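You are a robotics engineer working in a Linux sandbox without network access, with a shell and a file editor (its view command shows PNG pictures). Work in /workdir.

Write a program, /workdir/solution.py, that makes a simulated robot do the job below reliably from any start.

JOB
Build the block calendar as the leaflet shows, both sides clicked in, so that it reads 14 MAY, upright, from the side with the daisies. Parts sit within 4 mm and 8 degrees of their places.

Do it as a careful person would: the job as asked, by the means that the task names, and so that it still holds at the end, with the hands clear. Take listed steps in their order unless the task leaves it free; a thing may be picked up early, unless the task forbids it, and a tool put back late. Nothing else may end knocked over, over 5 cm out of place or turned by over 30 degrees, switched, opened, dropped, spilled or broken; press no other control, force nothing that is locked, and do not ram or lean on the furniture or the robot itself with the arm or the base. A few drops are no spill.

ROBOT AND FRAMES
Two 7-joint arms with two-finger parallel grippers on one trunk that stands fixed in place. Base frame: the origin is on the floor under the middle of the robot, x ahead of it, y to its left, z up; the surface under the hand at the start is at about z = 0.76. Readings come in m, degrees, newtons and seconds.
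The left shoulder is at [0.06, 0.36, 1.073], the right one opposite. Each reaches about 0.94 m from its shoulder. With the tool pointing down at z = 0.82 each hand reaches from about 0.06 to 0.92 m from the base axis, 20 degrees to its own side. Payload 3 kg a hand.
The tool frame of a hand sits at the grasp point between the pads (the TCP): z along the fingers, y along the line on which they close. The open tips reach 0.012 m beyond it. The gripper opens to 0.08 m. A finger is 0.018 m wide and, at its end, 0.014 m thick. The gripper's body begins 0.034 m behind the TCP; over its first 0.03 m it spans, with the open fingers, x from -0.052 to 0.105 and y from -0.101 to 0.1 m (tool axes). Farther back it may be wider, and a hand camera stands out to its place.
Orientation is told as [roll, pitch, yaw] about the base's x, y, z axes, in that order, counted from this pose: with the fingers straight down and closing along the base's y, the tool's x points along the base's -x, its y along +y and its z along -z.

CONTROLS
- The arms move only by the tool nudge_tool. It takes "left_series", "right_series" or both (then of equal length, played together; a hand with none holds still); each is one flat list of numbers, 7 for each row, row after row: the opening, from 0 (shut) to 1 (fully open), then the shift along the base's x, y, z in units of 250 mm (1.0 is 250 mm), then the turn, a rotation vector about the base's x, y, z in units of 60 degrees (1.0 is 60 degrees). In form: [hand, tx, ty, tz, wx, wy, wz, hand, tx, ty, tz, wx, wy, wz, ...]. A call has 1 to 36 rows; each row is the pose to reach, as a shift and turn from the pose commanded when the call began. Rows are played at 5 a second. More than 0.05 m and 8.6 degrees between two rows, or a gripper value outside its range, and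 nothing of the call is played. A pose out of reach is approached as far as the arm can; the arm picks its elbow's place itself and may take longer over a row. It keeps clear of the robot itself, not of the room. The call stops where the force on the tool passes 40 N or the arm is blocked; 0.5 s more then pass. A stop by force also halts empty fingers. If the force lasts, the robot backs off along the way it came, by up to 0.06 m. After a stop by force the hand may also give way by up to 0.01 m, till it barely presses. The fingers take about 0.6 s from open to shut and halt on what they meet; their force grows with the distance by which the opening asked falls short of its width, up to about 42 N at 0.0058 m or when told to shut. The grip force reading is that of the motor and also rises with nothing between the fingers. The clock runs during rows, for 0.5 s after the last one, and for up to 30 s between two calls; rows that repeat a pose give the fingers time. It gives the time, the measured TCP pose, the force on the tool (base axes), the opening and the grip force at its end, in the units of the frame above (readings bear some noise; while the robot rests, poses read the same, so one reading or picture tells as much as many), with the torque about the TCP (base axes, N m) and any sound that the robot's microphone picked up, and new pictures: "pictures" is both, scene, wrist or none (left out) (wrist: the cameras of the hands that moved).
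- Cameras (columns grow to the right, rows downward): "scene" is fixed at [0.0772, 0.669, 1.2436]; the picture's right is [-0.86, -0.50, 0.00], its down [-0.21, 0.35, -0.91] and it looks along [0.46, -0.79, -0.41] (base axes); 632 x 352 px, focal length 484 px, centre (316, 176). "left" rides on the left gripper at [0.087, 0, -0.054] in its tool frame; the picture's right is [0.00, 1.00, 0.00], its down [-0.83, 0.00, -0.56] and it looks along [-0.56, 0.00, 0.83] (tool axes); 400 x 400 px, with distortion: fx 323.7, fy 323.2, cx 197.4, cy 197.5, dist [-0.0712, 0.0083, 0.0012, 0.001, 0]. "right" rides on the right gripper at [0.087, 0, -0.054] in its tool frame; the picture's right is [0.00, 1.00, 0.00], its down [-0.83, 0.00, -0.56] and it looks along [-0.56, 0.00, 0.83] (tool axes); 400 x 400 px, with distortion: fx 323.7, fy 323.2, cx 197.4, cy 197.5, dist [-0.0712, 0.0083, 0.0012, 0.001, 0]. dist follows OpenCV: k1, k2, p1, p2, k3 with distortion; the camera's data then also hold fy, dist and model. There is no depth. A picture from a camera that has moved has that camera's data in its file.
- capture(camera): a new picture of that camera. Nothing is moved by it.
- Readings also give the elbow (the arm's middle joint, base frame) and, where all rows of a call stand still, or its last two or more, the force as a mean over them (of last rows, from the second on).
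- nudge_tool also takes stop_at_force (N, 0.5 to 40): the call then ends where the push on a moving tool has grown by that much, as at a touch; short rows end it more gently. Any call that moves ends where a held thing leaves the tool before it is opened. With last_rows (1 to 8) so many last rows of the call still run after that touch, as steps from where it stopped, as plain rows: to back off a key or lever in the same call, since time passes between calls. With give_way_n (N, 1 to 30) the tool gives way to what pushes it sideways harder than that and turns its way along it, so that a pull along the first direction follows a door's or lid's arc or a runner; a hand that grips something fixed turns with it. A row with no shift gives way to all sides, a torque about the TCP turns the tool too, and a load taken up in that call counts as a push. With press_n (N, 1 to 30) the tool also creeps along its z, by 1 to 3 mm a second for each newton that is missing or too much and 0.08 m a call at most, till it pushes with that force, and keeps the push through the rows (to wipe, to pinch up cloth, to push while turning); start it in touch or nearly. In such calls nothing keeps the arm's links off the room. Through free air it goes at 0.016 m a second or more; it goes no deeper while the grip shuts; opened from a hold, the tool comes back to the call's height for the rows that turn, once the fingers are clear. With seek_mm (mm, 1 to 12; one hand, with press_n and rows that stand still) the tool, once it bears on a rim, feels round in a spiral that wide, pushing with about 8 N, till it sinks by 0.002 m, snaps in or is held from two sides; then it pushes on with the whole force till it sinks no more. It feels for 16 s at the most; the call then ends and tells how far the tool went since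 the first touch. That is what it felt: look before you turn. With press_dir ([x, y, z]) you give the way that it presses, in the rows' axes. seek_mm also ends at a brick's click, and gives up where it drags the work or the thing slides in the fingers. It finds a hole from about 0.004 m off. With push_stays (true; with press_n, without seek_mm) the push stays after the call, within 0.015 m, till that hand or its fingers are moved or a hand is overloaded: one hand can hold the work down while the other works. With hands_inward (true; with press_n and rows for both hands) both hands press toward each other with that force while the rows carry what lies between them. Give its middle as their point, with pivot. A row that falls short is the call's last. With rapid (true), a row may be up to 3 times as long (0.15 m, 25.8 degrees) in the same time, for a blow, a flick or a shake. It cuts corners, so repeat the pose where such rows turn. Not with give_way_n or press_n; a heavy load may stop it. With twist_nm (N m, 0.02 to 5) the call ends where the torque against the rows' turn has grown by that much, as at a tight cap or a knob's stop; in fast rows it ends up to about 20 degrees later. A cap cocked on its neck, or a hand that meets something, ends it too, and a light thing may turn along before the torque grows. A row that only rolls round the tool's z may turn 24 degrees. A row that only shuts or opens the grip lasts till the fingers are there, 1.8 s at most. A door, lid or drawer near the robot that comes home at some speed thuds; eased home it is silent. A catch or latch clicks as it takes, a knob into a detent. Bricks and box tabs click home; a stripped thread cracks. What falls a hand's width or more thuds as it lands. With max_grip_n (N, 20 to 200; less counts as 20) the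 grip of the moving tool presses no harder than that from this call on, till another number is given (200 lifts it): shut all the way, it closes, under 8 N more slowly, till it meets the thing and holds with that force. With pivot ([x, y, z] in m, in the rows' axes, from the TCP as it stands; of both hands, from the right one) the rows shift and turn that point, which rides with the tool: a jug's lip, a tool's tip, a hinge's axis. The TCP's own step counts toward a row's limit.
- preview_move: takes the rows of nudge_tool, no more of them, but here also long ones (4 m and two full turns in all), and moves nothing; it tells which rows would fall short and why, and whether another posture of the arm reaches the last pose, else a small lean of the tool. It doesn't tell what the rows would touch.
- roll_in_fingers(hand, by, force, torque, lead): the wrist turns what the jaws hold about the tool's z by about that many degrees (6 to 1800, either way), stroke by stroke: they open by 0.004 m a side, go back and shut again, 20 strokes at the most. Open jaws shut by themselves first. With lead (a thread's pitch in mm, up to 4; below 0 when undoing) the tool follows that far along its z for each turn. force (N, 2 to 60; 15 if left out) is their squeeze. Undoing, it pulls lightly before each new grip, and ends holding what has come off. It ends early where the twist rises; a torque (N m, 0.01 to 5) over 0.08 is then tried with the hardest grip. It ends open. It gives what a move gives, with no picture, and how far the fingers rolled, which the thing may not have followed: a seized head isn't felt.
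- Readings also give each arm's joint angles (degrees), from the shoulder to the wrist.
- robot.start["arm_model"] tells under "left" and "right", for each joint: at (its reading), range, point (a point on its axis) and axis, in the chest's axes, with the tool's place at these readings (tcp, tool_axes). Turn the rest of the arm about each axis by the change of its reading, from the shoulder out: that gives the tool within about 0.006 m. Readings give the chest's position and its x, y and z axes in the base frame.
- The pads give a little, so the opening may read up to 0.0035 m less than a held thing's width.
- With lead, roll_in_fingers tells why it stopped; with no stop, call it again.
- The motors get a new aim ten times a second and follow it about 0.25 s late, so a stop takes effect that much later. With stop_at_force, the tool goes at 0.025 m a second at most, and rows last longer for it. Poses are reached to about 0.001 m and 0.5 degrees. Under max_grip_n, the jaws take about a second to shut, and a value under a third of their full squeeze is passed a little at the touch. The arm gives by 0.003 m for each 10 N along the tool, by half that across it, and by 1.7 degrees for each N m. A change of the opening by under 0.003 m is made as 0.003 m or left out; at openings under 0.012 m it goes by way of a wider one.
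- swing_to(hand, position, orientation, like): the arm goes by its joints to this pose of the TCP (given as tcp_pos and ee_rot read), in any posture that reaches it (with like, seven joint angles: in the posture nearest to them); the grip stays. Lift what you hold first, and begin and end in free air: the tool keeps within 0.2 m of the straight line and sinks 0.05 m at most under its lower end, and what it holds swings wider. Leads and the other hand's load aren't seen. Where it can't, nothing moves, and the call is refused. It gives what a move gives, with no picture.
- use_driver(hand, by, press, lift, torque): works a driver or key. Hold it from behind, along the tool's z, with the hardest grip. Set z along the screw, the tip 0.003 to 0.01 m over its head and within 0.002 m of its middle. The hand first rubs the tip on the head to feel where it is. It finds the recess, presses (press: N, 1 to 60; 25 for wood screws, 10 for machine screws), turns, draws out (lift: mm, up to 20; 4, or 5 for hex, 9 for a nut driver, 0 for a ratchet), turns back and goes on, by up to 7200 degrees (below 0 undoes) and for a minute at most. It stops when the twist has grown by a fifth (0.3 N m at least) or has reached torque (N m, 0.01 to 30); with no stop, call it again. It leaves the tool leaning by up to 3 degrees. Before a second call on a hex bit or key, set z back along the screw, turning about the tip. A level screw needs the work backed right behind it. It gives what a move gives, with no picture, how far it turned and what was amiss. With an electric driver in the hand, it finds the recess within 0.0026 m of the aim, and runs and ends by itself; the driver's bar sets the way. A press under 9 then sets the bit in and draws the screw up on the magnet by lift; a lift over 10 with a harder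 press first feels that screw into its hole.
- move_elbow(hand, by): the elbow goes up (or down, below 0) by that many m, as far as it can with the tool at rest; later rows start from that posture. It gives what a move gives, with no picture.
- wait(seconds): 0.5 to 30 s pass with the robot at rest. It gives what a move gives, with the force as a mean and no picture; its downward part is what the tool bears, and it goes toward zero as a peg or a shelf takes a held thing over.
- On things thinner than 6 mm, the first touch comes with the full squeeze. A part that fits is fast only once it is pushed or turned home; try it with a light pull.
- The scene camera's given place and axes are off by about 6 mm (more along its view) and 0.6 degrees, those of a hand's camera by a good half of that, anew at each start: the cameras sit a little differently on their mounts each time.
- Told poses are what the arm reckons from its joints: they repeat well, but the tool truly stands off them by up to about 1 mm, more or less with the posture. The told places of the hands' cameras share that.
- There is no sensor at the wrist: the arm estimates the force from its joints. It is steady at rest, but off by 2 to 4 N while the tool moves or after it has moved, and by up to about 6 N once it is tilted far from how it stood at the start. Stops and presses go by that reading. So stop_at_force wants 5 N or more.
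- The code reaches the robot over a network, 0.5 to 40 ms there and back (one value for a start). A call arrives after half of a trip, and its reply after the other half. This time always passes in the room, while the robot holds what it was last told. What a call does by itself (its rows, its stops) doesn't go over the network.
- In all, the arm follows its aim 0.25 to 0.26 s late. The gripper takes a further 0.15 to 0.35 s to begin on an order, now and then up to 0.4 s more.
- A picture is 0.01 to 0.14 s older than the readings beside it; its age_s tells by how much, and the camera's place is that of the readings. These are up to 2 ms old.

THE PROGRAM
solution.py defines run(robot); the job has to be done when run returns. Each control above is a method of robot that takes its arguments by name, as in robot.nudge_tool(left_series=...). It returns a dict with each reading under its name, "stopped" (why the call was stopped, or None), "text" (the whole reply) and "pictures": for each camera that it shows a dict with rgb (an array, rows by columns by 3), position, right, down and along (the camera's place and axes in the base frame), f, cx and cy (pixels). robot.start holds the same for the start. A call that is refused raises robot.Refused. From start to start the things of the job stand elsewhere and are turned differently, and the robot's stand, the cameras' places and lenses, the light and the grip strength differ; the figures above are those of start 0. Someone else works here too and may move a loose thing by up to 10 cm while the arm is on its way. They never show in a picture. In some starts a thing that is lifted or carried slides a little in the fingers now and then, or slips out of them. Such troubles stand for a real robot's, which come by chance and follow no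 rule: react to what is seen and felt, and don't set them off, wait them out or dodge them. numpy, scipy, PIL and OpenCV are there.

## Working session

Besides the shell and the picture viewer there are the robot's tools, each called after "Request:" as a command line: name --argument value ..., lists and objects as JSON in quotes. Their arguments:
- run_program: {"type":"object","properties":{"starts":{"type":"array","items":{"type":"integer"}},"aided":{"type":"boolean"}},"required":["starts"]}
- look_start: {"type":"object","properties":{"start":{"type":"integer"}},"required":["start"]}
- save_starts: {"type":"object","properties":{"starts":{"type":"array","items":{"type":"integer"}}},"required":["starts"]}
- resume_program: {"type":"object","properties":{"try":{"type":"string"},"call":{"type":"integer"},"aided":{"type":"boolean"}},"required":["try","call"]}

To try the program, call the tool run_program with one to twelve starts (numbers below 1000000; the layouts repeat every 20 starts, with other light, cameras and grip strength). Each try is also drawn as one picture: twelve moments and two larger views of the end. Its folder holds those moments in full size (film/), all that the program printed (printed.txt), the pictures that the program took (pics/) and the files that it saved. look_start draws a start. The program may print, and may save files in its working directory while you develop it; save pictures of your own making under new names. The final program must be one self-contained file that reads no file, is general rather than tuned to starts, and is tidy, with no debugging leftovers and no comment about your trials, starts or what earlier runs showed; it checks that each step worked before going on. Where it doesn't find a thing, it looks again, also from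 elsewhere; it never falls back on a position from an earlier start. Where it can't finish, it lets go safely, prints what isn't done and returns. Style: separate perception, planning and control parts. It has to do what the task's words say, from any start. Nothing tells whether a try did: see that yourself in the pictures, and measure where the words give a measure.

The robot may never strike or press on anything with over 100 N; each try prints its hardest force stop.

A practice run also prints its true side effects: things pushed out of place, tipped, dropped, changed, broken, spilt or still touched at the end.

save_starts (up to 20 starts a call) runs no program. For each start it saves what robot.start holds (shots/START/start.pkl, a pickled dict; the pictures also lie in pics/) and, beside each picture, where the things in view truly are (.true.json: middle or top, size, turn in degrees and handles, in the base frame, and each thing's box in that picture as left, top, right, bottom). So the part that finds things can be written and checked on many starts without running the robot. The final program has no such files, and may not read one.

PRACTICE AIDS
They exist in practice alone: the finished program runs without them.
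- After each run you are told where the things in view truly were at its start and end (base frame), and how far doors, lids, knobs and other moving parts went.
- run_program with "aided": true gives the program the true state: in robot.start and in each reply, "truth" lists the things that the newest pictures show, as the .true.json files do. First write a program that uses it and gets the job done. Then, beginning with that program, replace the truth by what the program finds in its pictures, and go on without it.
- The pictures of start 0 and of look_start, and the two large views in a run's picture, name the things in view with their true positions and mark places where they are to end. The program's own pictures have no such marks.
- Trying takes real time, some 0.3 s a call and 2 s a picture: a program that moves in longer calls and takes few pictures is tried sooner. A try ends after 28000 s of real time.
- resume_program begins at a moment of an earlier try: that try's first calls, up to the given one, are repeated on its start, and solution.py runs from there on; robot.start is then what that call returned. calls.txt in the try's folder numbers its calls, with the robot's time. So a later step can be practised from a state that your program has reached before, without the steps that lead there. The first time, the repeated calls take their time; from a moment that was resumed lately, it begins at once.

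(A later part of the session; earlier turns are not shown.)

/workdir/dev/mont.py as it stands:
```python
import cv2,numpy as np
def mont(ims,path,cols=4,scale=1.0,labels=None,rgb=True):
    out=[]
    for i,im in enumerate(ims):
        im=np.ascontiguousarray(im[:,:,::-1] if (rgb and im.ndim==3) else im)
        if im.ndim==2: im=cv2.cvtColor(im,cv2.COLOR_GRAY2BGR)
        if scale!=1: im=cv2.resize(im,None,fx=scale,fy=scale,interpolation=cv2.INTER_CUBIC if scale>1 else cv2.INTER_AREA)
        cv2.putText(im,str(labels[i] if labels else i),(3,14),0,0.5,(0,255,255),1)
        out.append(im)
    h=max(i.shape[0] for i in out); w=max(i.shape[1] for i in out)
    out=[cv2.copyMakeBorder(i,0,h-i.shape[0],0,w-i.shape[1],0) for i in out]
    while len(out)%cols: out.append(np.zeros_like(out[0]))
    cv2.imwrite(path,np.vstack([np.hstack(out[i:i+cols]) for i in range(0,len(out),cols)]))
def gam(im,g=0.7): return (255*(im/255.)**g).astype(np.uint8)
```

```bash
cd /workdir; cat src/30_plan_arm.py src/32_plan_route.py src/34_plan_grasp.py
```

```text
# ======================================================================================
# Planning
# ======================================================================================

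def wrapped(angle):
    """An angle in radians, brought within half a turn of zero."""
    return (angle + np.pi) % (2 * np.pi) - np.pi


def tool_yaw(frames):
    """How far each tool pose is turned about the vertical, in radians."""
    turned = frames[..., :3, :3] @ TOOL_DOWN
    return np.arctan2(turned[..., 1, 0] - turned[..., 0, 1], turned[..., 0, 0] + turned[..., 1, 1])


def tool_pose(position, yaw, lean=0.0, sway=0.0):
    """A tool that points down at a yaw, then leans about its y and sways about its x."""
    return pose(position, turn(EZ, yaw) @ TOOL_DOWN @ turn(EY, lean) @ turn(EX, sway))


class Kinematics:
    """An arm's chain of joints. It tells what is in reach with the elbow about upright."""

    USED = np.radians([(-120, 120), (-70, 90), (-60, 60), (34, 167), (-100, 100), (-24, 165),
                       (-199, 109)])

    def __init__(self, model, chest):
        self.points = apply(chest, model["point"])
        self.axes = np.array([chest[:3, :3] @ unit(np.array(axis)) for axis in model["axis"]])
        self.rest = np.radians(model["at"])
        axes = Rotation.from_matrix(np.array(model["tool_axes"]).T).as_matrix()
        self.tool = chest @ pose(model["tcp"], axes)
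        self.shoulder = self.points[0]

    def _bearing(self, frames):
        way = frames[..., :3, 3] - self.shoulder
        return np.arctan2(way[..., 1], way[..., 0])

    def wrist_yaw(self, frames):
        """The tool's yaw, counted the way round that the last joint can turn."""
        middle = (tool_yaw(self.tool) + self._bearing(frames) - self._bearing(self.tool)
                  + np.sign(self.axes[6, 2]) * (self.USED[6].mean() - self.rest[6]))
        return middle + wrapped(tool_yaw(frames) - middle)

    def _forward(self, angles):
        """The tool's rotations, positions and Jacobians."""
        rotation = np.broadcast_to(np.eye(3), (len(angles), 3, 3))
        origin = np.zeros((len(angles), 3))
        axes, points = [], []
        for axis, point, angle in zip(self.axes, self.points, (angles - self.rest).T):
            axes.append(rotation @ axis)
            points.append(rotation @ point + origin)
            skew = np.cross(np.eye(3), axis)
            rotation = rotation @ (np.eye(3) + np.multiply.outer(np.sin(angle), skew)
                                   + np.multiply.outer(1 - np.cos(angle), skew @ skew))
            origin = points[-1] - rotation @ point
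        position = rotation @ self.tool[:3, 3] + origin
        axes, points = np.stack(axes, 1), np.stack(points, 1)
        jacobian = np.concatenate([np.cross(axes, position[:, None] - points), axes], 2)
        return rotation @ self.tool[:3, :3], position, jacobian.transpose(0, 2, 1)

    def solve(self, frames):
        """The joint angles for each pose, and whether they reach it."""
        swing = self._bearing(frames) - self._bearing(self.tool)
        angles = np.tile(np.radians([0.0, 30, 0, 90, 0, 60, 0]), (len(frames), 1))
        angles[:, 0] = self.rest[0] + self.rest[2] + np.sign(self.axes[0, 2]) * swing
        angles[:, 6] = self.rest[6] + np.sign(self.axes[6, 2]) * (
            self.wrist_yaw(frames) - tool_yaw(self.tool) - swing)
        for _ in range(9):
            rotation, position, jacobian = self._forward(angles)
            spin = np.cross(rotation, frames[:, :3, :3], axis=1).sum(2) / 2
            error = np.hstack([frames[:, :3, 3] - position, spin])
            slopes = jacobian.transpose(0, 2, 1)
            step = (slopes @ np.linalg.solve(jacobian @ slopes + 1e-5 * np.eye(6),
                                             error[..., None]))[..., 0]
            angles += step / np.maximum(np.abs(step).max(1, keepdims=True) / 0.5, 1)
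        return angles, np.abs(error).max(1) < 2 * MM

    def room(self, frames):
        """By how many degrees the joints stay within their use; below 0 out of reach."""
        frames = np.asarray(frames).reshape(-1, 4, 4)
        if not len(frames):
            return np.zeros(0)
        angles, reached = self.solve(frames)
        room = np.minimum(angles - self.USED[:, 0], self.USED[:, 1] - angles)
        return np.where(reached, np.degrees(room.min(1)), -90.0)

    def between(self, start, end, shares):
        """Poses on the straight way between two poses, turning as the wrist can."""
        ends = np.array([start, end])
        yaws = self.wrist_yaw(ends)
        spins = Rotation.from_rotvec(np.outer(yaws, EZ))
        tilts = (spins.inv() * Rotation.from_matrix(ends[:, :3, :3] @ TOOL_DOWN)).as_rotvec()
        mix = np.column_stack([1 - shares, shares])
        rotations = Rotation.from_rotvec(np.outer(mix @ yaws, EZ)) * Rotation.from_rotvec(
            mix @ tilts)
        frames = np.tile(np.eye(4), (len(shares), 1, 1))
        frames[:, :3, :3] = rotations.as_matrix() @ TOOL_DOWN
        frames[:, :3, 3] = mix @ ends[:, :3, 3]
        return frames

    def steps(self, start, end, stride, angle):
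        """How many steps of at most that stride and angle the way takes."""
        ends = np.array([start, end])
        yaw = np.degrees(np.abs(np.diff(self.wrist_yaw(ends))[0]))
        own = [turn(EZ, -np.degrees(tool_yaw(frame))) @ frame[:3, :3] for frame in ends]
        lean = distance_and_angle(pose(rotation=own[0]), pose(rotation=own[1]))[1]
        length = np.linalg.norm(end[:3, 3] - start[:3, 3])
        return max(1, int(np.ceil(max(length / stride, (yaw + lean) / angle))))

    def along(self, waypoints, stride=0.012, angle=6.0):
        """Closely spaced poses along the waypoints, without the first one."""
        legs = []
        for start, end in zip(waypoints, waypoints[1:]):
            count = self.steps(start, end, stride, angle)
            legs.append(self.between(start, end, np.arange(1, count + 1) / count))
        return np.concatenate(legs)


def plan_route(kinematics, start, goal, body, obstacles, margin=15 * MM):
    """Waypoints that take the body (boxes in the tool's frame) clear of everything, or None."""
    ends = np.array([start, goal])
    tight = np.minimum(body.clearance(ends, obstacles), margin) - 1.5 * MM
    leeway = min(0.0, kinematics.room(ends).min()) - 4
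    for height, retreat in route_options(ends[:, 2, 3].max()):
        bends = [] if height is None else [
            shifted(end, (-retreat, 0, height - end[2, 3])) for end in ends]
        waypoints = [start] + [bend for bend, end in zip(bends, ends)
                               if distance_and_angle(bend, end)[0] > 2 * MM] + [goal]
        frames = kinematics.along(waypoints)
        away = np.linalg.norm(frames[:, None, :3, 3] - ends[:, :3, 3], axis=2)
        wanted = np.minimum((tight + 0.15 * away).min(1), margin)
        if (kinematics.room(frames).min() > leeway
                and (body.clearance(frames, obstacles) >= wanted).all()):
            return waypoints
    return None


def route_options(height):
    """Straight on first; then ever higher, also drawn back toward the robot."""
    yield None, 0.0
    for rise in (0.0, 0.025, 0.05, 0.08, 0.12, 0.17, 0.23):
        for retreat in (0.0, 0.04, 0.1):
            if retreat < rise + 0.01:
                yield height + rise, retreat


def viewpoints(hand, target, distances, obstacles, leans=(-15, 0, 15, 30), sways=(0,)):
    """All tool poses in reach and clear from which the hand's camera looks at the point."""
    frames = []
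    for yaw, lean, sway, distance in itertools.product(range(0, 360, 15), leans, sways, distances):
        frame = tool_pose((0, 0, 0), yaw, lean, sway)
        aimed_at = apply(frame @ hand.camera_on_tool, (0, -0.1 * distance, distance))
        frames.append(shifted(frame, target - aimed_at))
    frames = np.array(frames)
    frames = frames[hand.kinematics.room(frames) > 4]
    return frames[hand.body().clearance(frames, obstacles) > 22 * MM]


def aims_at(hand, target, distance):
    """Tells whether the hand's camera has the point well in its picture, within that distance."""
    x, y, z = apply(inverse(hand.aim @ hand.camera_on_tool), target)
    return 0.6 * distance < z < 1.1 * distance and abs(x) < 0.3 * z and abs(y + 0.1 * z) < 0.3 * z


def effort(hand, frames):
    """About how many seconds the hand takes to each of the poses."""
    yaws = hand.kinematics.wrist_yaw(frames) - hand.kinematics.wrist_yaw(hand.aim)
    return (np.linalg.norm(frames[:, :3, 3] - hand.aim[:3, 3], axis=1) / 0.15
            + np.abs(np.degrees(yaws)) / 35)


def calibration_views(hand, target, obstacles, count=7):
    """Views of the point that differ as much as they can, in the order of the wrist's turn."""
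    frames = viewpoints(hand, target, (0.16, 0.2), obstacles, (-15, 0, 25), (-20, 0, 20))
    if len(frames) < count:
        return []
    rotations = frames[:, :3, :3].reshape(-1, 9)
    chosen = [int(np.argmin(effort(hand, frames)))]
    while len(chosen) < count:
        apart = np.linalg.norm(rotations[:, None] - rotations[chosen], axis=2).min(1)
        chosen.append(int(np.argmax(apart)))
    views = frames[chosen][np.argsort(hand.kinematics.wrist_yaw(frames[chosen]))]
    return views if np.diff(effort(hand, views[[0, -1]])) > 0 else views[::-1]


HOVER = 60 * MM
SLACK = 4 * MM

Transfer = collections.namedtuple("Transfer", "hand grasp width target final")


class Grasps:
    """The ways to hold a shape: tool poses in its frame, with their widths and drawbacks."""

    LEANS = (0, 8, -8, 15, -15, 22, -22, 30, -30, 37, -37, 44, -44, 51, -51)
    OFFSETS = np.array([0, 4, -4, 8, -8, 16, -16, 26, -26, 36, -36, 46, -46]) * MM

    def __init__(self, shape):
        found = [grasp for axes in right_angle_turns() for grasp in self._entering(shape, axes)]
        tools, widths, costs = (np.array(field) for field in zip(*found))
        clear = HAND_BODY.clearance(tools, shape.blocks) > 3 * MM
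        self.tools, self.widths, self.costs = tools[clear], widths[clear], costs[clear]
        self.symmetries = np.array(shape.symmetries)
        twins = (self.symmetries[:, None] @ self.tools).reshape(len(self.symmetries), -1, 16)
        self.twins = KDTree(self.tools.reshape(-1, 16)).query(twins)[1]

    def _entering(self, shape, axes):
        """The grasps that close along the axes' y and come in along their z."""
        corners = shape.corners @ axes
        length, width, depth = np.ptp(corners, axis=0)
        if width > WIDEST_GAP - 3 * MM:
            return
        full = min(depth - 2.5 * MM, 0.42 * depth + 4.5 * MM)
        for bite, lean, offset in itertools.product(
                (full, 0.7 * full) if full > 15 * MM else (full,), self.LEANS, self.OFFSETS):
            if abs(offset) > max(length / 2 - 10 * MM, 4.5 * MM):
                continue
            sine, cosine = np.sin(np.radians(lean)), np.cos(np.radians(lean))
            tip = max(12 * cosine + 6 * abs(sine), 10 * cosine + 9 * abs(sine)) * MM
            touch = max(FINGER_REACH - bite / 2, 2 * MM)
            position = (offset - touch * sine, 0, corners[:, 2].min() + bite - tip)
            area = min(bite, 19 * MM) * min(length / 2 + 6 * MM - abs(offset), length, 18 * MM) / MM ** 2
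            cost = (150 / area + abs(offset) / (16 * MM) + abs(lean) / 100 + 0.3 * (bite < full)
                    + 1.5 * (width > WIDEST_GAP - 10 * MM))
            yield pose(axes @ position, axes @ turn(EY, lean)), width, cost

    def costs_at(self, frames, hands, obstacles):
        """The cost of each grasp, by frame, hand and grasp; infinite where it won't do."""
        tools = np.asarray(frames)[:, None] @ self.tools
        costs = np.full((len(frames), len(hands), len(self.tools)), np.inf, np.float32)
        upright = (tools[..., 2, 2] < -0.4) & (np.abs(tools[..., 2, 1]) < 0.4)
        for width in np.unique(self.widths):
            at, grasp = np.nonzero(upright & (self.widths == width))
            costs[at, :, grasp] = approach_costs(tools[at, grasp], width + SLACK, hands, obstacles)
        return costs

    def any_way_round(self, frames, hands, obstacles):
        """The frames in all turns that keep the shape, and the grasps' costs at those."""
        costs = np.concatenate([self.costs_at([frame], hands, obstacles) for frame in frames])
        return ((np.asarray(frames)[:, None] @ self.symmetries).reshape(-1, 4, 4),
                costs[:, :, self.twins].swapaxes(1, 2).reshape(-1, *costs.shape[1:]))


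@functools.lru_cache
def grasps_of(shape):
    return Grasps(shape)


def grasp_costs(part, scene, hands, obstacles):
    """What it costs to take the part where it is, by hand and grasp."""
    grasps = grasps_of(part.shape)
    return grasps.costs_at([scene.poses[part]], hands, obstacles)[0] + grasps.costs


def way_in(tools):
    """The poses by which a tool comes to its place: first along the fingers, then straight down."""
    poses = np.repeat(np.asarray(tools)[None], 5, axis=0)
    for frames, share in zip(poses, (0.75, 0.75, 0.5, 0.25, 0)):
        frames[..., 2, 3] += share * HOVER
    poses[0, ..., :3, 3] -= 0.25 * HOVER * poses[0, ..., :3, 2]
    return poses


def approach_costs(tools, gap, hands, obstacles):
    """What it costs each hand to come down to each tool pose with the fingers that far apart."""
    costs = np.full((len(tools), len(hands)), np.inf)
    fingers, index = finger_boxes(gap), np.arange(len(tools))
    space = np.full(len(tools), Boxes.FAR)
    for stage in way_in(tools)[::-1]:
        raised = stage[index]
        space[index] = np.minimum(space[index], HAND_BODY.clearance(raised, obstacles))
        index = index[(space[index] > 3 * MM) & (fingers.clearance(raised, obstacles) > 1.1 * MM)]
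    tools = tools[index]
    room = np.column_stack([hand.kinematics.room(tools) for hand in hands])
    cramped = finger_boxes(gap + 6 * MM).clearance(tools, obstacles) < 1.1 * MM
    lean = np.degrees(np.arccos(np.clip(-tools[:, 2, 2], -1, 1)))
    shared = cramped + (lean / 30) ** 2 + (np.maximum(12 * MM - space[index], 0) / (5 * MM)) ** 2
    costs[index] = np.where(room > 0, shared[:, None] + (np.maximum(20 - room, 0) / 12) ** 2, np.inf)
    return costs


def fits(hand, tool, gap, obstacles):
    """Tells whether the hand can still come to that pose, with less to spare than is planned."""
    return (hand.kinematics.room(tool)[0] > -4 and HAND_BODY.clearance(tool, obstacles)[0] > 1.5 * MM
            and finger_boxes(gap).clearance(tool, obstacles)[0] > 0)


def widest_gap(tool, width, obstacles):
    """An opening with good room round a part that the hand can come down with, or None."""
    way = way_in(tool)[1:]
    if HAND_BODY.clearance(way, obstacles).min() > 1.5 * MM:
        for extra, margin in ((16, 1.5), (10, 1.5), (7, 1.0), (4, 0.3)):
            gap = min(width + extra * MM, WIDEST_GAP)
            if finger_boxes(gap).clearance(way, obstacles).min() > margin * MM:
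                return gap
    return None


def lift_over(part, target, things):
    """How high above the target the part is well clear of everything."""
    lifts = np.arange(24, 100, 2) * MM
    space = part.shape.blocks.clearance([shifted(target, lift * EZ) for lift in lifts], things)
    return lifts[np.argmax((space > 5 * MM) | (lifts == lifts[-1]))]


def plan_put_down(hand, scene):
    """A pose in which the hand can set down what it holds, as it holds it."""
    part = hand.load.part
    rests = np.array([rest @ same for rest in staging_poses(part, scene)
                      for same in part.shape.symmetries])
    tools = rests @ inverse(hand.load.pose)
    costs = approach_costs(tools, hand.load.width + SLACK, [hand], scene.obstacles([part]))[:, 0]
    return rests[np.argmin(np.minimum(costs, 100 + 100 * tools[:, 2, 2]) + effort(hand, tools) / 5)]


def free_spots(part, scene, count):
    """Points on the board, apart from each other, with room for the part to be set down."""
    grid = [(x, y, 0) for x in range(-250, 251, 20) for y in range(-80, 61, 20)]
    points = apply(scene.board, np.array(grid) * MM)
    taken = Boxes.union([scene.things([part]), PUSH_LANE.moved(scene.poses[PLINTH])])
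    space = taken.distances(points + 10 * MM * EZ).min(1) - part.shape.radius
    near = (scene.poses[part] + scene.poses[PLINTH])[:3, 3] / 2
    merit = np.minimum(space, 0.04) - 0.08 * np.linalg.norm(points - near, axis=1)
    spots = []
    for point in points[np.argsort(-merit)][space[np.argsort(-merit)] > 8 * MM]:
        if len(spots) < count and all(np.linalg.norm(point - spot) > 0.075 for spot in spots):
            spots.append(point)
    return spots


def staging_poses(part, scene):
    """Poses for the part to rest in between two grasps; a side may also stand in the rack."""
    shape = part.shape
    poses = [shape.resting(turn(EZ, angle) @ shape.stance, *spot[:2], scene.floor)
             for spot in free_spots(part, scene, 4) for angle in range(0, shape.period, 30)]
    if shape is SIDE:
        others = [frame[:3, 3] for other, frame in scene.poses.items() if other is not part]
        poses += [seat for seat in scene.rack @ np.array(RACK_SEATS)
                  if np.linalg.norm(others - seat[:3, 3], axis=1).min() > 0.03]
    return poses


def tipped(part, frame, floor):
    """Poses on an edge from which the part tips into that pose when it is let go."""
    half, rotation = part.shape.half, frame[:3, :3]
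    return [part.shape.resting(turn(rotation[:, axis], angle) @ rotation, *frame[:2, 3], floor)
            for axis in range(3) for angle in (-20, 20)
            if abs(rotation[2, axis]) < 0.1 and np.ptp(np.delete(half, axis)) < 1 * MM]


class TransferPlanner:
    """Finds the next move of a part toward its place: straight there or by way of the board.

    mishaps: (hand, tool pose) of earlier grasps that went wrong; others are preferred
    """

    REGRASP = 4.0

    def __init__(self, part, scene, hands, mishaps=()):
        self.part, self.scene, self.hands, self.grasps = part, scene, hands, grasps_of(part.shape)
        self.obstacles = Boxes.union([scene.obstacles([part]), scene.calendar_before(part)])
        self.take = grasp_costs(part, scene, hands, scene.obstacles([part]))
        tools = scene.poses[part] @ self.grasps.tools
        for hand, tool in mishaps:
            alike = np.linalg.norm(tools[:, :3, :3] - tool[:3, :3], axis=(1, 2)) < 0.5
            self.take[hands.index(hand), alike] += 1.5
        self.targets = scene.set_downs(part)
        later = STEPS[STEPS.index(part):]
        in_calendar = [other for other in later if other in scene.poses
                       and scene.over_plinth(scene.poses[other][:3, 3])]
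        self.put = self.grasps.costs_at(self.targets, hands, Boxes.union(
            [scene.obstacles([part] + in_calendar), scene.calendar_before(part)]))

    def onward(self):
        """The transfers that lead toward the part's place, the best one first."""
        if not np.isfinite(self.take).any() or not np.isfinite(self.put).any():
            return []
        found = self._ranked(self.take + self.put, self.targets, True)
        if not found or found[0][0] > self.take.min() + self.put.min() + self.REGRASP + 1.5:
            found += self._by_the_board(False)
        if min(found, key=lambda pair: pair[0], default=[np.inf])[0] > 14:
            found += self._by_the_board(True)
        return [transfer for _, transfer in sorted(found, key=lambda pair: pair[0])]

    def aside(self):
        """The transfers to a spot from which the part can be fetched when its turn comes."""
        return [transfer for _, transfer in self._by_the_board(False, 50.0)]

    def _ranked(self, costs, targets, final, count=40):
        """The cheapest (cost, transfer) pairs from costs by target, hand and grasp."""
        order, ranked = np.argpartition(costs, count, axis=None)[:count], []
        for at, arm, index in zip(*np.unravel_index(order, costs.shape)):
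            hand, grasp = self.hands[arm], self.grasps.tools[index]
            if np.isfinite(costs[at, arm, index]):
                tools = np.array([hand.aim, self.scene.poses[self.part] @ grasp,
                                  targets[at] @ grasp])
                turning = np.abs(np.diff(hand.kinematics.wrist_yaw(tools))) @ (0.03, 0.12)
                ranked.append((costs[at, arm, index] + turning, Transfer(
                    hand, grasp, self.grasps.widths[index], targets[at], final)))
        return sorted(ranked, key=lambda pair: pair[0])

    def _by_the_board(self, tipping, dead_end=np.inf):
        """Works back from the place, grasp by grasp, through the poses the part can rest in."""
        rests = staging_poses(self.part, self.scene)
        if not rests:
            return []
        edges = [(edge, index) for index, rest in enumerate(rests[:len(rests) // 2])
                 for edge in tipped(self.part, rest, self.scene.floor) if tipping]
        releases, costs = self.grasps.any_way_round(
            rests + [edge for edge, _ in edges], self.hands, self.obstacles)
        turns = len(self.grasps.symmetries)
        settles = np.add.outer(np.array([*range(len(rests)), *(index for _, index in edges)])
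                               * turns, np.arange(turns)).ravel()
        at_rest, to_go = costs[:len(rests) * turns], self.put.min(0)
        for _ in range(5):
            onward = np.minimum((at_rest + (self.grasps.costs + to_go)).min((1, 2)), dead_end)
            through = costs + np.float32(onward[settles, None, None] + self.REGRASP)
            to_go = np.minimum(to_go, through.min(0))
        return self._ranked(np.float32(self.take) + through, releases, False)


def in_the_way(part, scene, hands):
    """A part to be set aside before this one is fitted, or None.

    That is one that lies in the calendar too early, one that the growing calendar would hem
    in, or one that keeps the hands from taking this part or from pushing it.
    """
    later = [other for other in STEPS[STEPS.index(part) + 1:] if other in scene.poses]
    for other in reversed(later):
        if scene.over_plinth(scene.poses[other][:3, 3]) and other not in scene.built:
            return other
    for other in later:
        if other not in scene.built and other.shape is not SIDE:
            turn_come = Boxes.union([scene.obstacles(STEPS[:STEPS.index(other) + 1]),
                                     scene.calendar_before(other)])
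            then = grasp_costs(other, scene, hands, turn_come).min()
            if then > 5 and grasp_costs(other, scene, hands, scene.obstacles([other])).min() < then - 2:
                return other
    if next_stroke(part, scene) is not None:
        lane = PUSH_LANE.moved(scene.poses[PLINTH])
        for other in reversed(later):
            if other.shape.blocks.clearance(scene.poses[other], lane)[0] < 0:
                return other
    if not np.isfinite(grasp_costs(part, scene, hands, scene.obstacles([part]))).any():
        for other in later:
            if np.isfinite(grasp_costs(part, scene, hands, scene.obstacles([part, other]))).any():
                return other
    return None


Push = collections.namedtuple("Push", "hand gap tool")
Stroke = collections.namedtuple("Stroke", "start length sideways")


class AskewBar:
    """A bar's ends in the calendar's axes, mirrored so that its right end is the one ahead.

    leading, trailing: how far each end's back corner is behind the sides' front edges
    play: how far the leading end is from the side next to it
    """

    def __init__(self, part, frame, scene):
        local = inverse(scene.poses[PLINTH]) @ frame
        yaw = twist_between(part.nearest_variant(part.place, local), local)[5]
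        self.lead, self.yaw = (1 if yaw > 0 else -1), abs(yaw)
        self.x, self.y, self.z = local[:3, 3] * (self.lead, 1, 1)
        corners = BAR.half[:2] * [(-1, 1), (1, 1), (1, -1)]
        trailing, back, front = (self.x, self.y) + corners @ turn(EZ, np.degrees(self.yaw))[:2, :2].T
        self.trailing_corner = trailing
        self.leading, self.trailing = back[1] - ENTRANCE, trailing[1] - ENTRANCE
        self.play = HALF_WAY_ACROSS - front[0] + max(ENTRANCE - front[1], 0) * np.tan(self.yaw)


def next_stroke(part, scene):
    """The push that takes a bar on the plinth toward its place, or None if there is none.

    A bar that would catch on a side is first pushed sideways. The stroke runs along its y.
    """
    plinth, frame = scene.poses[PLINTH], scene.poses[part]
    if part.shape is not BAR or np.degrees(np.hypot(*scene.misplacement(part)[3:5])) > 5:
        return None
    bar = AskewBar(part, frame, scene)
    if (abs(bar.z - BAR.half[2]) > 2 * MM or abs(bar.x) > 12 * MM or np.degrees(bar.yaw) > 40
            or bar.leading < 1.5 * MM or bar.y > part.place[1, 3]):
        return None
    if bar.trailing > 1.5 * MM or bar.play < 1.5 * MM:
        y = bar.y - BAR.half[1] / np.cos(bar.yaw) - 12 * MM * np.tan(bar.yaw) - 3 * MM
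        return Stroke(plinth @ pose((bar.lead * bar.x, y, 0)),
                      part.place[1, 3] - BAR.half[1] + 0.6 * MM - y, False)
    x, y = bar.trailing_corner
    start = pose((bar.lead * (x - 3 * MM), min(y - 6 * MM, ENTRANCE - 12 * MM), 0),
                 turn(EZ, -90 * bar.lead))
    slant = max(y - start[1, 3] - 8 * MM, 0) * np.tan(bar.yaw)
    return Stroke(plinth @ start, bar.play + slant + 4.5 * MM, True)


def push_ends(stroke, tool):
    """The tool's poses at both ends of a stroke, from its pose in the stroke's frame."""
    return [stroke.start @ shifted(tool, along * EY) for along in (0, stroke.length)]


def plan_push(part, scene, hands):
    """The best way to make a bar's next stroke with the back of a finger, or None."""
    stroke = next_stroke(part, scene)
    if stroke is None:
        return None
    obstacles, options = scene.obstacles([part]), []
    for gap, yaw, lean in itertools.product((0.03, 0.05, 0.065, 0.08), (0, 180), Grasps.LEANS[:13]):
        tool = tool_pose((0, -gap / 2 - FINGER_THICKNESS, 15.5 * MM), yaw, lean)
        tool[0, 3] -= tool[0, 2] * 7 * MM
        start, end = push_ends(stroke, tool)
        way = np.array([start, (start + end) / 2, end])
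        costs = approach_costs(way, gap, hands, obstacles).max(0) + abs(lean) / 20
        options += [(cost + effort(hand, way[:1])[0] / 20, Push(hand, gap, tool))
                    for cost, hand in zip(costs, hands) if np.isfinite(cost)]
    return min(options, key=lambda option: option[0], default=(0, None))[1]
```

```bash
cd /workdir; cat dev/lib.py dev/v_search.py dev/ed.py dev/mk.sh; ls dev runs | head -120
```

```text
import sys,glob,pickle,json,time,os
sys.path.insert(0,'/workdir/dev')
for _f in sorted(glob.glob('/workdir/src/*.py')): exec(compile(open(_f).read(),_f,'exec'))
from mont import *
np.set_printoptions(precision=3,suppress=True,linewidth=160)
exec(open('/workdir/dev/logrobot.py').read())
def load_log(run):
    f=open(run+'/log.pkl','rb'); start=pickle.load(f); calls=[]
    try:
        while True: calls.append(pickle.load(f))
    except (EOFError,pickle.UnpicklingError): pass
    files={k:sorted(glob.glob('%s/pics/*_%s.png'%(run,k)),key=lambda f:int(os.path.basename(f).split('_')[0])) for k in('left','right','scene')}
    def fill(rep,n):
        for k,v in rep['pictures'].items(): v['file']=files[k].pop(0); v['rgb']=cv2.imread(v['file'])[:,:,::-1].copy()
    fill(start,0)
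    for name,n,k,rep in calls:
        if isinstance(rep,dict): fill(rep,n)
    return start,calls
def all_truth(n):
    d={}
    for f in glob.glob('/workdir/shots/%d/pics/*.true.json'%n):
        for t in json.load(open(f))['things']: d[(t['name'],tuple(t['centre']))]=t
    return list(d.values())
class Stub: pass
def load_collect(run):
    start,calls=load_log(run); r=Stub(); r.start=start; H={h:Hand(r,h) for h in('left','right')}
    pics=[('start',h,H[h].picture(start['pictures'][h])) for h in H]; truth={}
    for name,n,k,rep in [('',0,0,start)]+calls:
        if name=='capture': last=rep
        if name=='note': pics.append((k['tag'],k['hand'],H[k['hand']].picture(last['pictures'][k['hand']])))
        elif 'truth' in rep:
            for t in rep['truth']: truth[t['name'],round(t['centre'][1],2) if 'side' in t['name'] else 0]=t
    return H,pics,true_scene(list(truth.values())),truth
def fmt(tw): return ' '.join('%5.1f'%v for v in np.r_[tw[:3]*1000,np.degrees(tw[3:])])
def draw(pic,items,scale=2,g=.7):
    im=cv2.resize(gam(pic.rgb,g),None,fx=scale,fy=scale,interpolation=cv2.INTER_CUBIC)
    for shape,frame,*rest in items:
        E=apply(frame,shape.edges); t=np.linspace(0,1,25)[:,None]
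        P=(E[:,:1]+t*(E[:,1:]-E[:,:1])).reshape(-1,3)
        P=P[pic.shows(P,Boxes.union([shape.solids.moved(frame)]+rest))]
        for u in pic.project(P): cv2.circle(im,tuple(int(v) for v in (u+.5)*scale),0,(255,0,0),-1)
    return im
COLLECT=['runs/011_start0','runs/011_start12']+sorted(glob.glob('runs/012_start*'))

class EndOfLog(BaseException): pass
class Replay:
    """feeds a logged try back to the program; stops at call `until` or where the program does something else"""
    class Refused(Exception): pass
    def __init__(s,run,until=10**9,tol=.02):
        s.start,calls=load_log(run); s.calls=[c for c in calls if c[0]!='note']; s.n=0; s.t=0; s.until=until; s.truth=s.start.get('truth'); s.tol=tol
    def __getattr__(s,name):
        def call(**k):
            if s.n>=min(len(s.calls),s.until): raise EndOfLog('end at %d'%s.n)
            nm,n,kk,rep=s.calls[s.n]
            same=nm==name and set(kk)==set(k) and all(len(k[a])==len(kk[a]) and np.abs(np.array(k[a])-kk[a]).max()<s.tol for a in k if 'series' in a)
            if s.tol>9: same=nm==name
            if not same: raise EndOfLog('diverged at %d: %s'%(n,name))
            s.n+=1
            if isinstance(rep,str): raise s.Refused(rep)
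            s.t=rep.get('t',s.t); s.truth=rep.get('truth',s.truth); return rep
        return call
def replay(run_,until=10**9,trace=False,tol=.02):
    global BUILDER,ROBOT
    ROBOT=Replay(run_,until,tol)
    try:
        if trace: exec(open('/workdir/dev/trace.py').read(),globals()); run(ROBOT)
        else: BUILDER=Builder(ROBOT); BUILDER.build()
    except EndOfLog as e: print(str(e))
    return BUILDER

BYNAME={p.name:p for p in STEPS+[PLINTH]}
def moment(run,n):
    """scene before the observation at call n, hands, and a function that gives the picture of any call"""
    run=glob.glob('/workdir/runs/'+run)[0]; st,calls=load_log(run); f=open(run+'/scenes.pkl','rb'); best=None
    try:
        while True:
            s=pickle.load(f)
            if s[0]>n: break
            if best is None or s[0]>best[0]: best=s
    except EOFError: pass
    r=Stub(); r.start=st; H=[Hand(r,h) for h in('left','right')]
    sc=Scene(best[1]); sc.poses={BYNAME[k]:v for k,v in best[2].items()}; sc.built=[BYNAME[k] for k in best[3]]; sc.read={BYNAME[k] for k in best[4]}; sc.gift_box=best[6]
    def note(upto):
        for name,k,kw,rep in calls:
            if k<=upto and isinstance(rep,dict) and 'left_tcp_pos' in rep:
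                for h in H: h._note(rep); h.aim=h.tool
    for h,c,l in zip(H,best[5],best[7]): h.mount.correction=c; h.mount.slack=1.5*MM; h.load=l and Load(BYNAME[l[0]],l[1],l[2])
    def pic(k):
        note(k); rep=[c for c in calls if c[1]==k and c[0]=='capture'][0][3]; name=list(rep['pictures'])[0]
        p=H[name=='right'].picture(rep['pictures'][name]); p.truth={t['name']:t for t in rep.get('truth',[])}; note(n); return p
    note(n); return sc,H,pic
import sys; sys.path.insert(0,'/workdir/dev')
import lib; from lib import *
tot=collections.Counter(); t0=time.time()
for run in COLLECT:
    H,pics,sc,truth=load_collect('/workdir/'+run); out=[]
    ov=[p for tag,h,p in pics if p.is_overview][:6]
    for part in [PLINTH]+STEPS[2:]:
        if part not in sc.poses: continue
        T=sc.poses[part]
        for p in ov:
            if not p.shows(apply(T,part.shape.corners*.9),view_blockers(sc,[part])).mean()>.8: continue
            s2=copy.copy(sc); s2.poses={k:v for k,v in sc.poses.items() if k.shape is SIDE or (k is PLINTH and part is not PLINTH)}
            s=search(part,[p],s2); d=np.linalg.norm(s.pose[:2,3]-T[:2,3]); a=min(distance_and_angle(s.pose,T@q)[1] for q in part.shape.symmetries)
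            ok=s.merit>.5 and d<.02 and a<6; k='ok' if ok else 'flip' if d<.02 and a>170 else 'wrong' if s.merit>.5 else 'miss'
            tot[part.name,k]+=1
print(sorted(tot.items()),'%.0fs'%(time.time()-t0))
def sub(path,*pairs):
    path='/workdir/src/'+[f for f in __import__('os').listdir('/workdir/src') if f.startswith(path)][0] if not path.startswith(('/','dev')) else path
    s=open(path).read()
    for a,b in zip(pairs[::2],pairs[1::2]):
        assert s.count(a)==1,(path,s.count(a),a[:70])
        s=s.replace(a,b)
    open(path,'w').write(s)
def swap(path,start,end,new):
    """replace from the line that starts with `start` up to (not including) `end` (None = end of file)"""
    path='/workdir/src/'+[f for f in __import__('os').listdir('/workdir/src') if f.startswith(path)][0]
    s=open(path).read(); assert s.count(start)==1,(path,s.count(start),start); i=s.index(start); j=len(s) if end is None else s.index(end,i+1)
    open(path,'w').write(s[:i]+new+s[j:])
cd /workdir; python3 dev/build.py dev/logrobot.py dev/trace.py && python3 -m pyflakes solution.py 2>/dev/null | head; python3 -c "import ast;ast.parse(open('/workdir/solution.py').read())"
dev:
a.png
b.png
base.py
base2.py
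build.py
colstat.py
crop.py
dims.py
ed.py
fit0.py
glyphs.pkl
glyphs.py
held.py
leaf.png
lib.py
logrobot.py
m.png
m0.png
m1.png
mk.sh
mont.py
pics.py
plan_all.py
rect.py
smoke.py
t_collect.py
t_prev.py
tab.py
tab2.py
tr.py
trace.py
v_search.py
x_cal.py
x_load.py
x_push.py

runs:
002_start1
003_start0
004_start19
005_start19
006_start19
007_start19
009_start8
010_start8
011_start0
011_start11
011_start12
011_start8
012_start1
012_start11
012_start13
012_start18
012_start2
012_start3
012_start5
012_start8
013_start19
014_start19
015_start19
016_start19
017_start19
017_start4
018_start19
018_start4
019_start1
019_start19
019_start2
019_start3
020_start1
020_start19
020_start2
021_start19
022_start1
022_start19
022_start2
023_start12
024_start0
024_start10
024_start12
024_start13
024_start18
024_start8
```

```bash
cd /workdir; cp -r src /tmp/src_ctx4_begin; cat dev/trace.py dev/logrobot.py dev/pics.py dev/build.py dev/tr.py; python3 dev/tr.py 024_start0 100 135 | cut -c1-200
```

```text
_run=run
def _f(tw): return ' '.join('%.1f'%v for v in np.r_[tw[:3]*1000,np.degrees(tw[3:])])
def run(robot):
    replay=type(robot).__name__=='Replay'
    if not replay: robot=LogRobot(robot)
    out=open('trace.txt' if not replay else '/tmp/trace.txt','w')
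    import builtins
    def P(*a): builtins.print('[%d %.0fs]'%(robot.n,robot.t),*a,file=out,flush=True)
    globals()['TRACE']=P
    import builtins
    def pr(*a):
        P('>>',*a)
        if 'is in its place' not in a[0]: builtins.print('[%d]'%robot.n,*a)
    globals()['print']=pr
    def wrap(owner,name,show):
        old=getattr(owner,name) if not isinstance(owner,dict) else owner[name]
        def new(*a,**k):
            r=old(*a,**k); s=show(r,*a,**k)
            if s: P(name,s)
            return r
        if isinstance(owner,dict): owner[name]=new
        else: setattr(owner,name,new)
    g=globals(); S=lambda s:'s%.2f c%.2f v%.2f n%.0f'%(s.support,s.colour,s.in_view,s.length)
    wrap(g,'track',lambda r,p,guess,*a: r.in_view>.3 and (p is g.get('WANTED') or r.in_view>.8 and r.merit<.6) and '%s %s d %s'%(p.name,S(r),_f(twist_between(guess,r.pose))))
    wrap(g,'search_calendar',lambda r,pic,sc:'%s d %s'%(S(r),_f(twist_between(sc.poses[PLINTH],r.pose))))
    wrap(g,'search_gift_box',lambda r,pics,sc:'%s at %s'%(S(r),r.pose is not None and (r.pose[:3,3].round(4),heading(r.pose[:,0]))))
    wrap(g,'track_calendar',lambda r,guess,pics,sc,*a: r.in_view>.3 and not a and '%s d %s'%(S(r),_f(twist_between(sc.poses[PLINTH],r.pose))))
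    wrap(g,'track_load',lambda r,p,guess,pic,sc:'%s %s d(tool) %s'%(p.name,S(r),_f(twist_between(inverse(pic.tool)@guess,inverse(pic.tool)@r.pose))))
    wrap(g,'search',lambda r,p,*a: r.merit>.3 and '%s %s at %s'%(p.name,S(r),r.pose[:3,3].round(3)))
    wrap(g,'read_marks',lambda r,p,f,*a:'%s lead %.2f turned %.0f'%(p.name,r[1],distance_and_angle(f,r[0])[1]))
    wrap(Mount,'calibrate',lambda r,m,*a:'%s %s'%(r is not None,_f(twist_between(np.eye(4),m.correction))))
    wrap(Builder,'sits',lambda r,b,p:'%s %s off %s'%(p.name,r,_f(b.scene.misplacement(p))))
    wrap(Hand,'feel',lambda r,h,*a,**k:'%s %s z %.4f err %s F %s %s'%(h.name,r,h.tool[2,3],_f(twist_between(a[-1],h.tool)),h.reply[h.name+'_force'],h.reply.get('heard','')))
    wrap(Hand,'seek',lambda r,h,*a,**k:'%s %s z %.4f F %s %s %s'%(a,k,h.tool[2,3],h.reply[h.name+'_force'],h.reply.get('heard',''),(h.reply['stopped'] or '')[:90]))
    wrap(Hand,'_call',lambda r,h,fr,**k:(not r) and 'press_n' not in k and 'was asked' not in str(h.reply['stopped']) and '%s %s | %s q %s'%(h.name,(h.reply['stopped'] or 'short')[:110],_f(twist_between(fr[-1],h.tool)),h.reply[h.name+'_joint angles']))
    wrap(Hand,'set_gap',lambda r,h,gap: gap==0 and '%s %.1f %.0fN q %s'%(h.name,h.gap*1000,h.reply[h.name+'_grasp_force'],np.round(h.reply[h.name+'_joint angles'])))
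    oldo=Cell.observe
    snaps=open('scenes.pkl' if not replay else '/tmp/scenes.pkl','wb')
    def observe(c,pics,wanted=None):
        sc=c.scene; _pickle.dump((robot.n,sc.board,{p.name:f for p,f in sc.poses.items()},[p.name for p in sc.built],[p.name for p in sc.read],[h.mount.correction for h in c.hands],sc.gift_box,[h.load and (h.load.part.name,h.load.pose,h.load.width) for h in c.hands]),snaps); snaps.flush()
        g['WANTED']=wanted; return oldo(c,pics,wanted)
    Cell.observe=observe
    wrap(Builder,'looks_right',lambda r,b,p,pics: '%s %s %s'%(p.name,r,[round(mark_evidence(p.shape,b.scene.poses[p],m,q,view_blockers(b.scene,[p])),2) for m in p.marks[:1] for q in pics]))
    old=Builder.transfer
    def transfer(b,part,options):
        if options:
            t=options[0]; d=lambda T:'%s yaw %.0f tilt %.0f'%(T[:3,3].round(3),np.degrees(tool_yaw(T)),np.degrees(np.arccos(-T[2,2])))
            P('TRANSFER',part.name,t.hand.name,'w%.0f'%(t.width*1000),(t.grasp[:3,3]*1000).round(0),d(b.scene.poses[part]@t.grasp),'->',d(t.target@t.grasp),t.final)
        return old(b,part,options)
    Builder.transfer=transfer
    oldi=Builder.__init__
    def init(b,r): oldi(b,r); g['BUILDER']=b
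    Builder.__init__=init
    _run(robot)
import pickle as _pickle, time as _time
class LogRobot:
    """dev only: records every call so that a try can be replayed offline"""
    def __init__(s,robot):
        s.r=robot; s.start=robot.start; s.Refused=robot.Refused; s.f=open('log.pkl','wb'); s.n=0; s.truth=robot.start.get('truth'); s.t=0
        _pickle.dump(s.strip(robot.start),s.f)
    def strip(s,rep):
        rep=dict(rep)
        rep['pictures']={k:{a:b for a,b in v.items() if a!='rgb'} for k,v in (rep.get('pictures') or {}).items()}
        return rep
    def note(s,**k): _pickle.dump(('note',s.n,k,None),s.f); s.f.flush()
    def __getattr__(s,name):
        def call(**k):
            s.n+=1
            try: rep=getattr(s.r,name)(**k)
            except s.Refused as e:
                print('REFUSED',s.n,name,e); _pickle.dump((name,s.n,k,str(e)),s.f); raise
            s.truth=rep.get('truth',s.truth); s.t=rep.get('t',s.t)
            _pickle.dump((name,s.n,k,s.strip(rep)),s.f); s.f.flush()
            return rep
        return call
NAMES={'green month bar':GREEN_BAR,'orange month bar':ORANGE_BAR,'yellow month bar':YELLOW_BAR,'pink date cube':PINK_CUBE,'blue date cube':BLUE_CUBE,'calendar roof':ROOF,'calendar plinth':PLINTH}
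def true_scene(truth):
    b=([t for t in truth if t['name']=='teal work board']+[dict(centre=np.array(t['centre'])-[.032,0,0],yaw=-90) for t in truth if t['name']=='calendar plinth']+[dict(centre=np.array(t['centre'])-[.07,.177,0],yaw=-90) for t in sorted(truth,key=lambda t:t['centre'][1]) if t['name']=='calendar side'])[0]
    sc=Scene(pose((*b['centre'][:2],.766),turn(EZ,b['yaw'])))
    sc.poses[PLINTH]=pose(sc.board[:3,3]+[.032,0,.016],turn(EZ,-90))
    sides=sorted([t for t in truth if t['name']=='calendar side'],key=lambda t:t['centre'][1])
    for p,t in zip((RIGHT_SIDE,LEFT_SIDE),sides): sc.poses[p]=pose(np.array(t['centre'])-[0,0,.0013],turn(EZ,t['yaw']))
    for t in truth:
        if t['name'] in NAMES:
            p=NAMES[t['name']]; sc.poses[p]=pose(np.array(t['centre'])+[0,0,.002*(p is PLINTH)],turn(EZ,t['yaw']))
    return sc
import sys; sys.path.insert(0,'/workdir/dev')
from lib import *
run=glob.glob('/workdir/runs/'+sys.argv[1])[0]; st,calls=load_log(run); want=[int(a) for a in sys.argv[2:] if a.isdigit()]
ims=[]
for name,n,k,rep in calls:
    if n in want and isinstance(rep,dict):
        for v in rep['pictures'].values():
            im=gam(v['rgb'],.7); s=1.5 if '-b' in sys.argv else 1
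            im=cv2.resize(im,None,fx=s,fy=s,interpolation=cv2.INTER_CUBIC); cv2.putText(im,str(n),(5,20),0,.7,(255,255,255),2); ims.append(im)
cols=2 if '-b' in sys.argv else 3
while len(ims)%cols and len(ims)>cols: ims.append(ims[0]*0)
cv2.imwrite('/workdir/dev/m.png',np.vstack([np.hstack(ims[i:i+cols]) for i in range(0,len(ims),cols)])[:,:,::-1])
#!/usr/bin/env python3
"""build.py [extra dev files...] : concatenates src/*.py (+ extras) into solution.py"""
import sys,glob
def source(extras=()):
    return ''.join(open(f).read() for f in sorted(glob.glob('/workdir/src/*.py')))+''.join('\n\n'+open(f).read() for f in extras)
if __name__=='__main__':
    open('/workdir/solution.py','w').write(source(sys.argv[1:]))
#!/usr/bin/env python3
"""compact view of a trace: tr.py RUN [from [to]] [-a]"""
import sys,re,glob
a=[x for x in sys.argv[1:] if x[0]!='-']; run=glob.glob('/workdir/runs/'+a[0]+'/trace.txt')[0] if a[0]!='tmp' else '/tmp/trace.txt'
lo=int(a[1]) if len(a)>1 else 0; hi=int(a[2]) if len(a)>2 else 10**9
for l in open(run):
    n=int(re.match(r'\[(\d+)',l)[1]); l=re.sub(r' \d+s\]',']',l.rstrip(),count=1)
    if not lo<=n<=hi: continue
    m=re.search(r' s(\d\.\d+) c(\d\.\d+)',l)
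    if '-a' not in sys.argv:
        if m and 'track_load' not in l and float(m[1])>.72 and float(m[2])>.6:
            d=re.search(r' d (.*)',l)
            if 'search' in l and n<46 or d and max(abs(float(v)) for v in d[1].split())<2.5: continue
        if 'feel' in l and 'False' in l or 'set_gap' in l or 'is in its' in l: continue
        if 'read_marks' in l and float(l.split('lead ')[1].split()[0])>.25: continue
    print(l[:150])
[100] feel right True z 0.8354 err 0.1 0.5 34.0 0.0 -0.1 -0.0 F [0.4, 0.1, 0.8] snap
[107] sits right side True off -0.2 0.0 0.0 -0.0 -0.1 -0.0
[109] search blue cube s0.39 c0.61 v0.45 n13 at [0.59  0.277 0.779]
[109] sits left side False off -179.8 30.2 -2.2 0.1 -0.1 -0.1
[109] TRANSFER left side left w8 [ 0.  0. 26.] [0.615 0.182 0.833] yaw 0 tilt 0 -> [0.586 0.002 0.835] yaw 0 tilt 0 True
[119] _call left stopped in row 8 (left hand): the held thing left the tool; the commanded pose is now the measured one | 17.3 107.8 -0.0 0.1 0.0 0.4 
[119] >> Trying again: the left side slipped out of the fingers.
[126] track yellow bar s0.58 c0.99 v1.00 n37 d -0.4 -1.5 0.0 0.0 -0.0 0.5
[131] search left side s0.69 c0.73 v1.00 n19 at [ 0.695 -0.294  0.763]
[131] track left side s0.66 c0.73 v1.00 n20 d -0.5 3.3 0.3 0.7 0.4 0.9
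[133] track left side s0.30 c0.48 v1.00 n30 d -0.2 -0.5 -0.0 0.0 0.0 0.1
[133] search left side s0.41 c0.86 v0.78 n28 at [ 0.656 -0.375  0.764]
```

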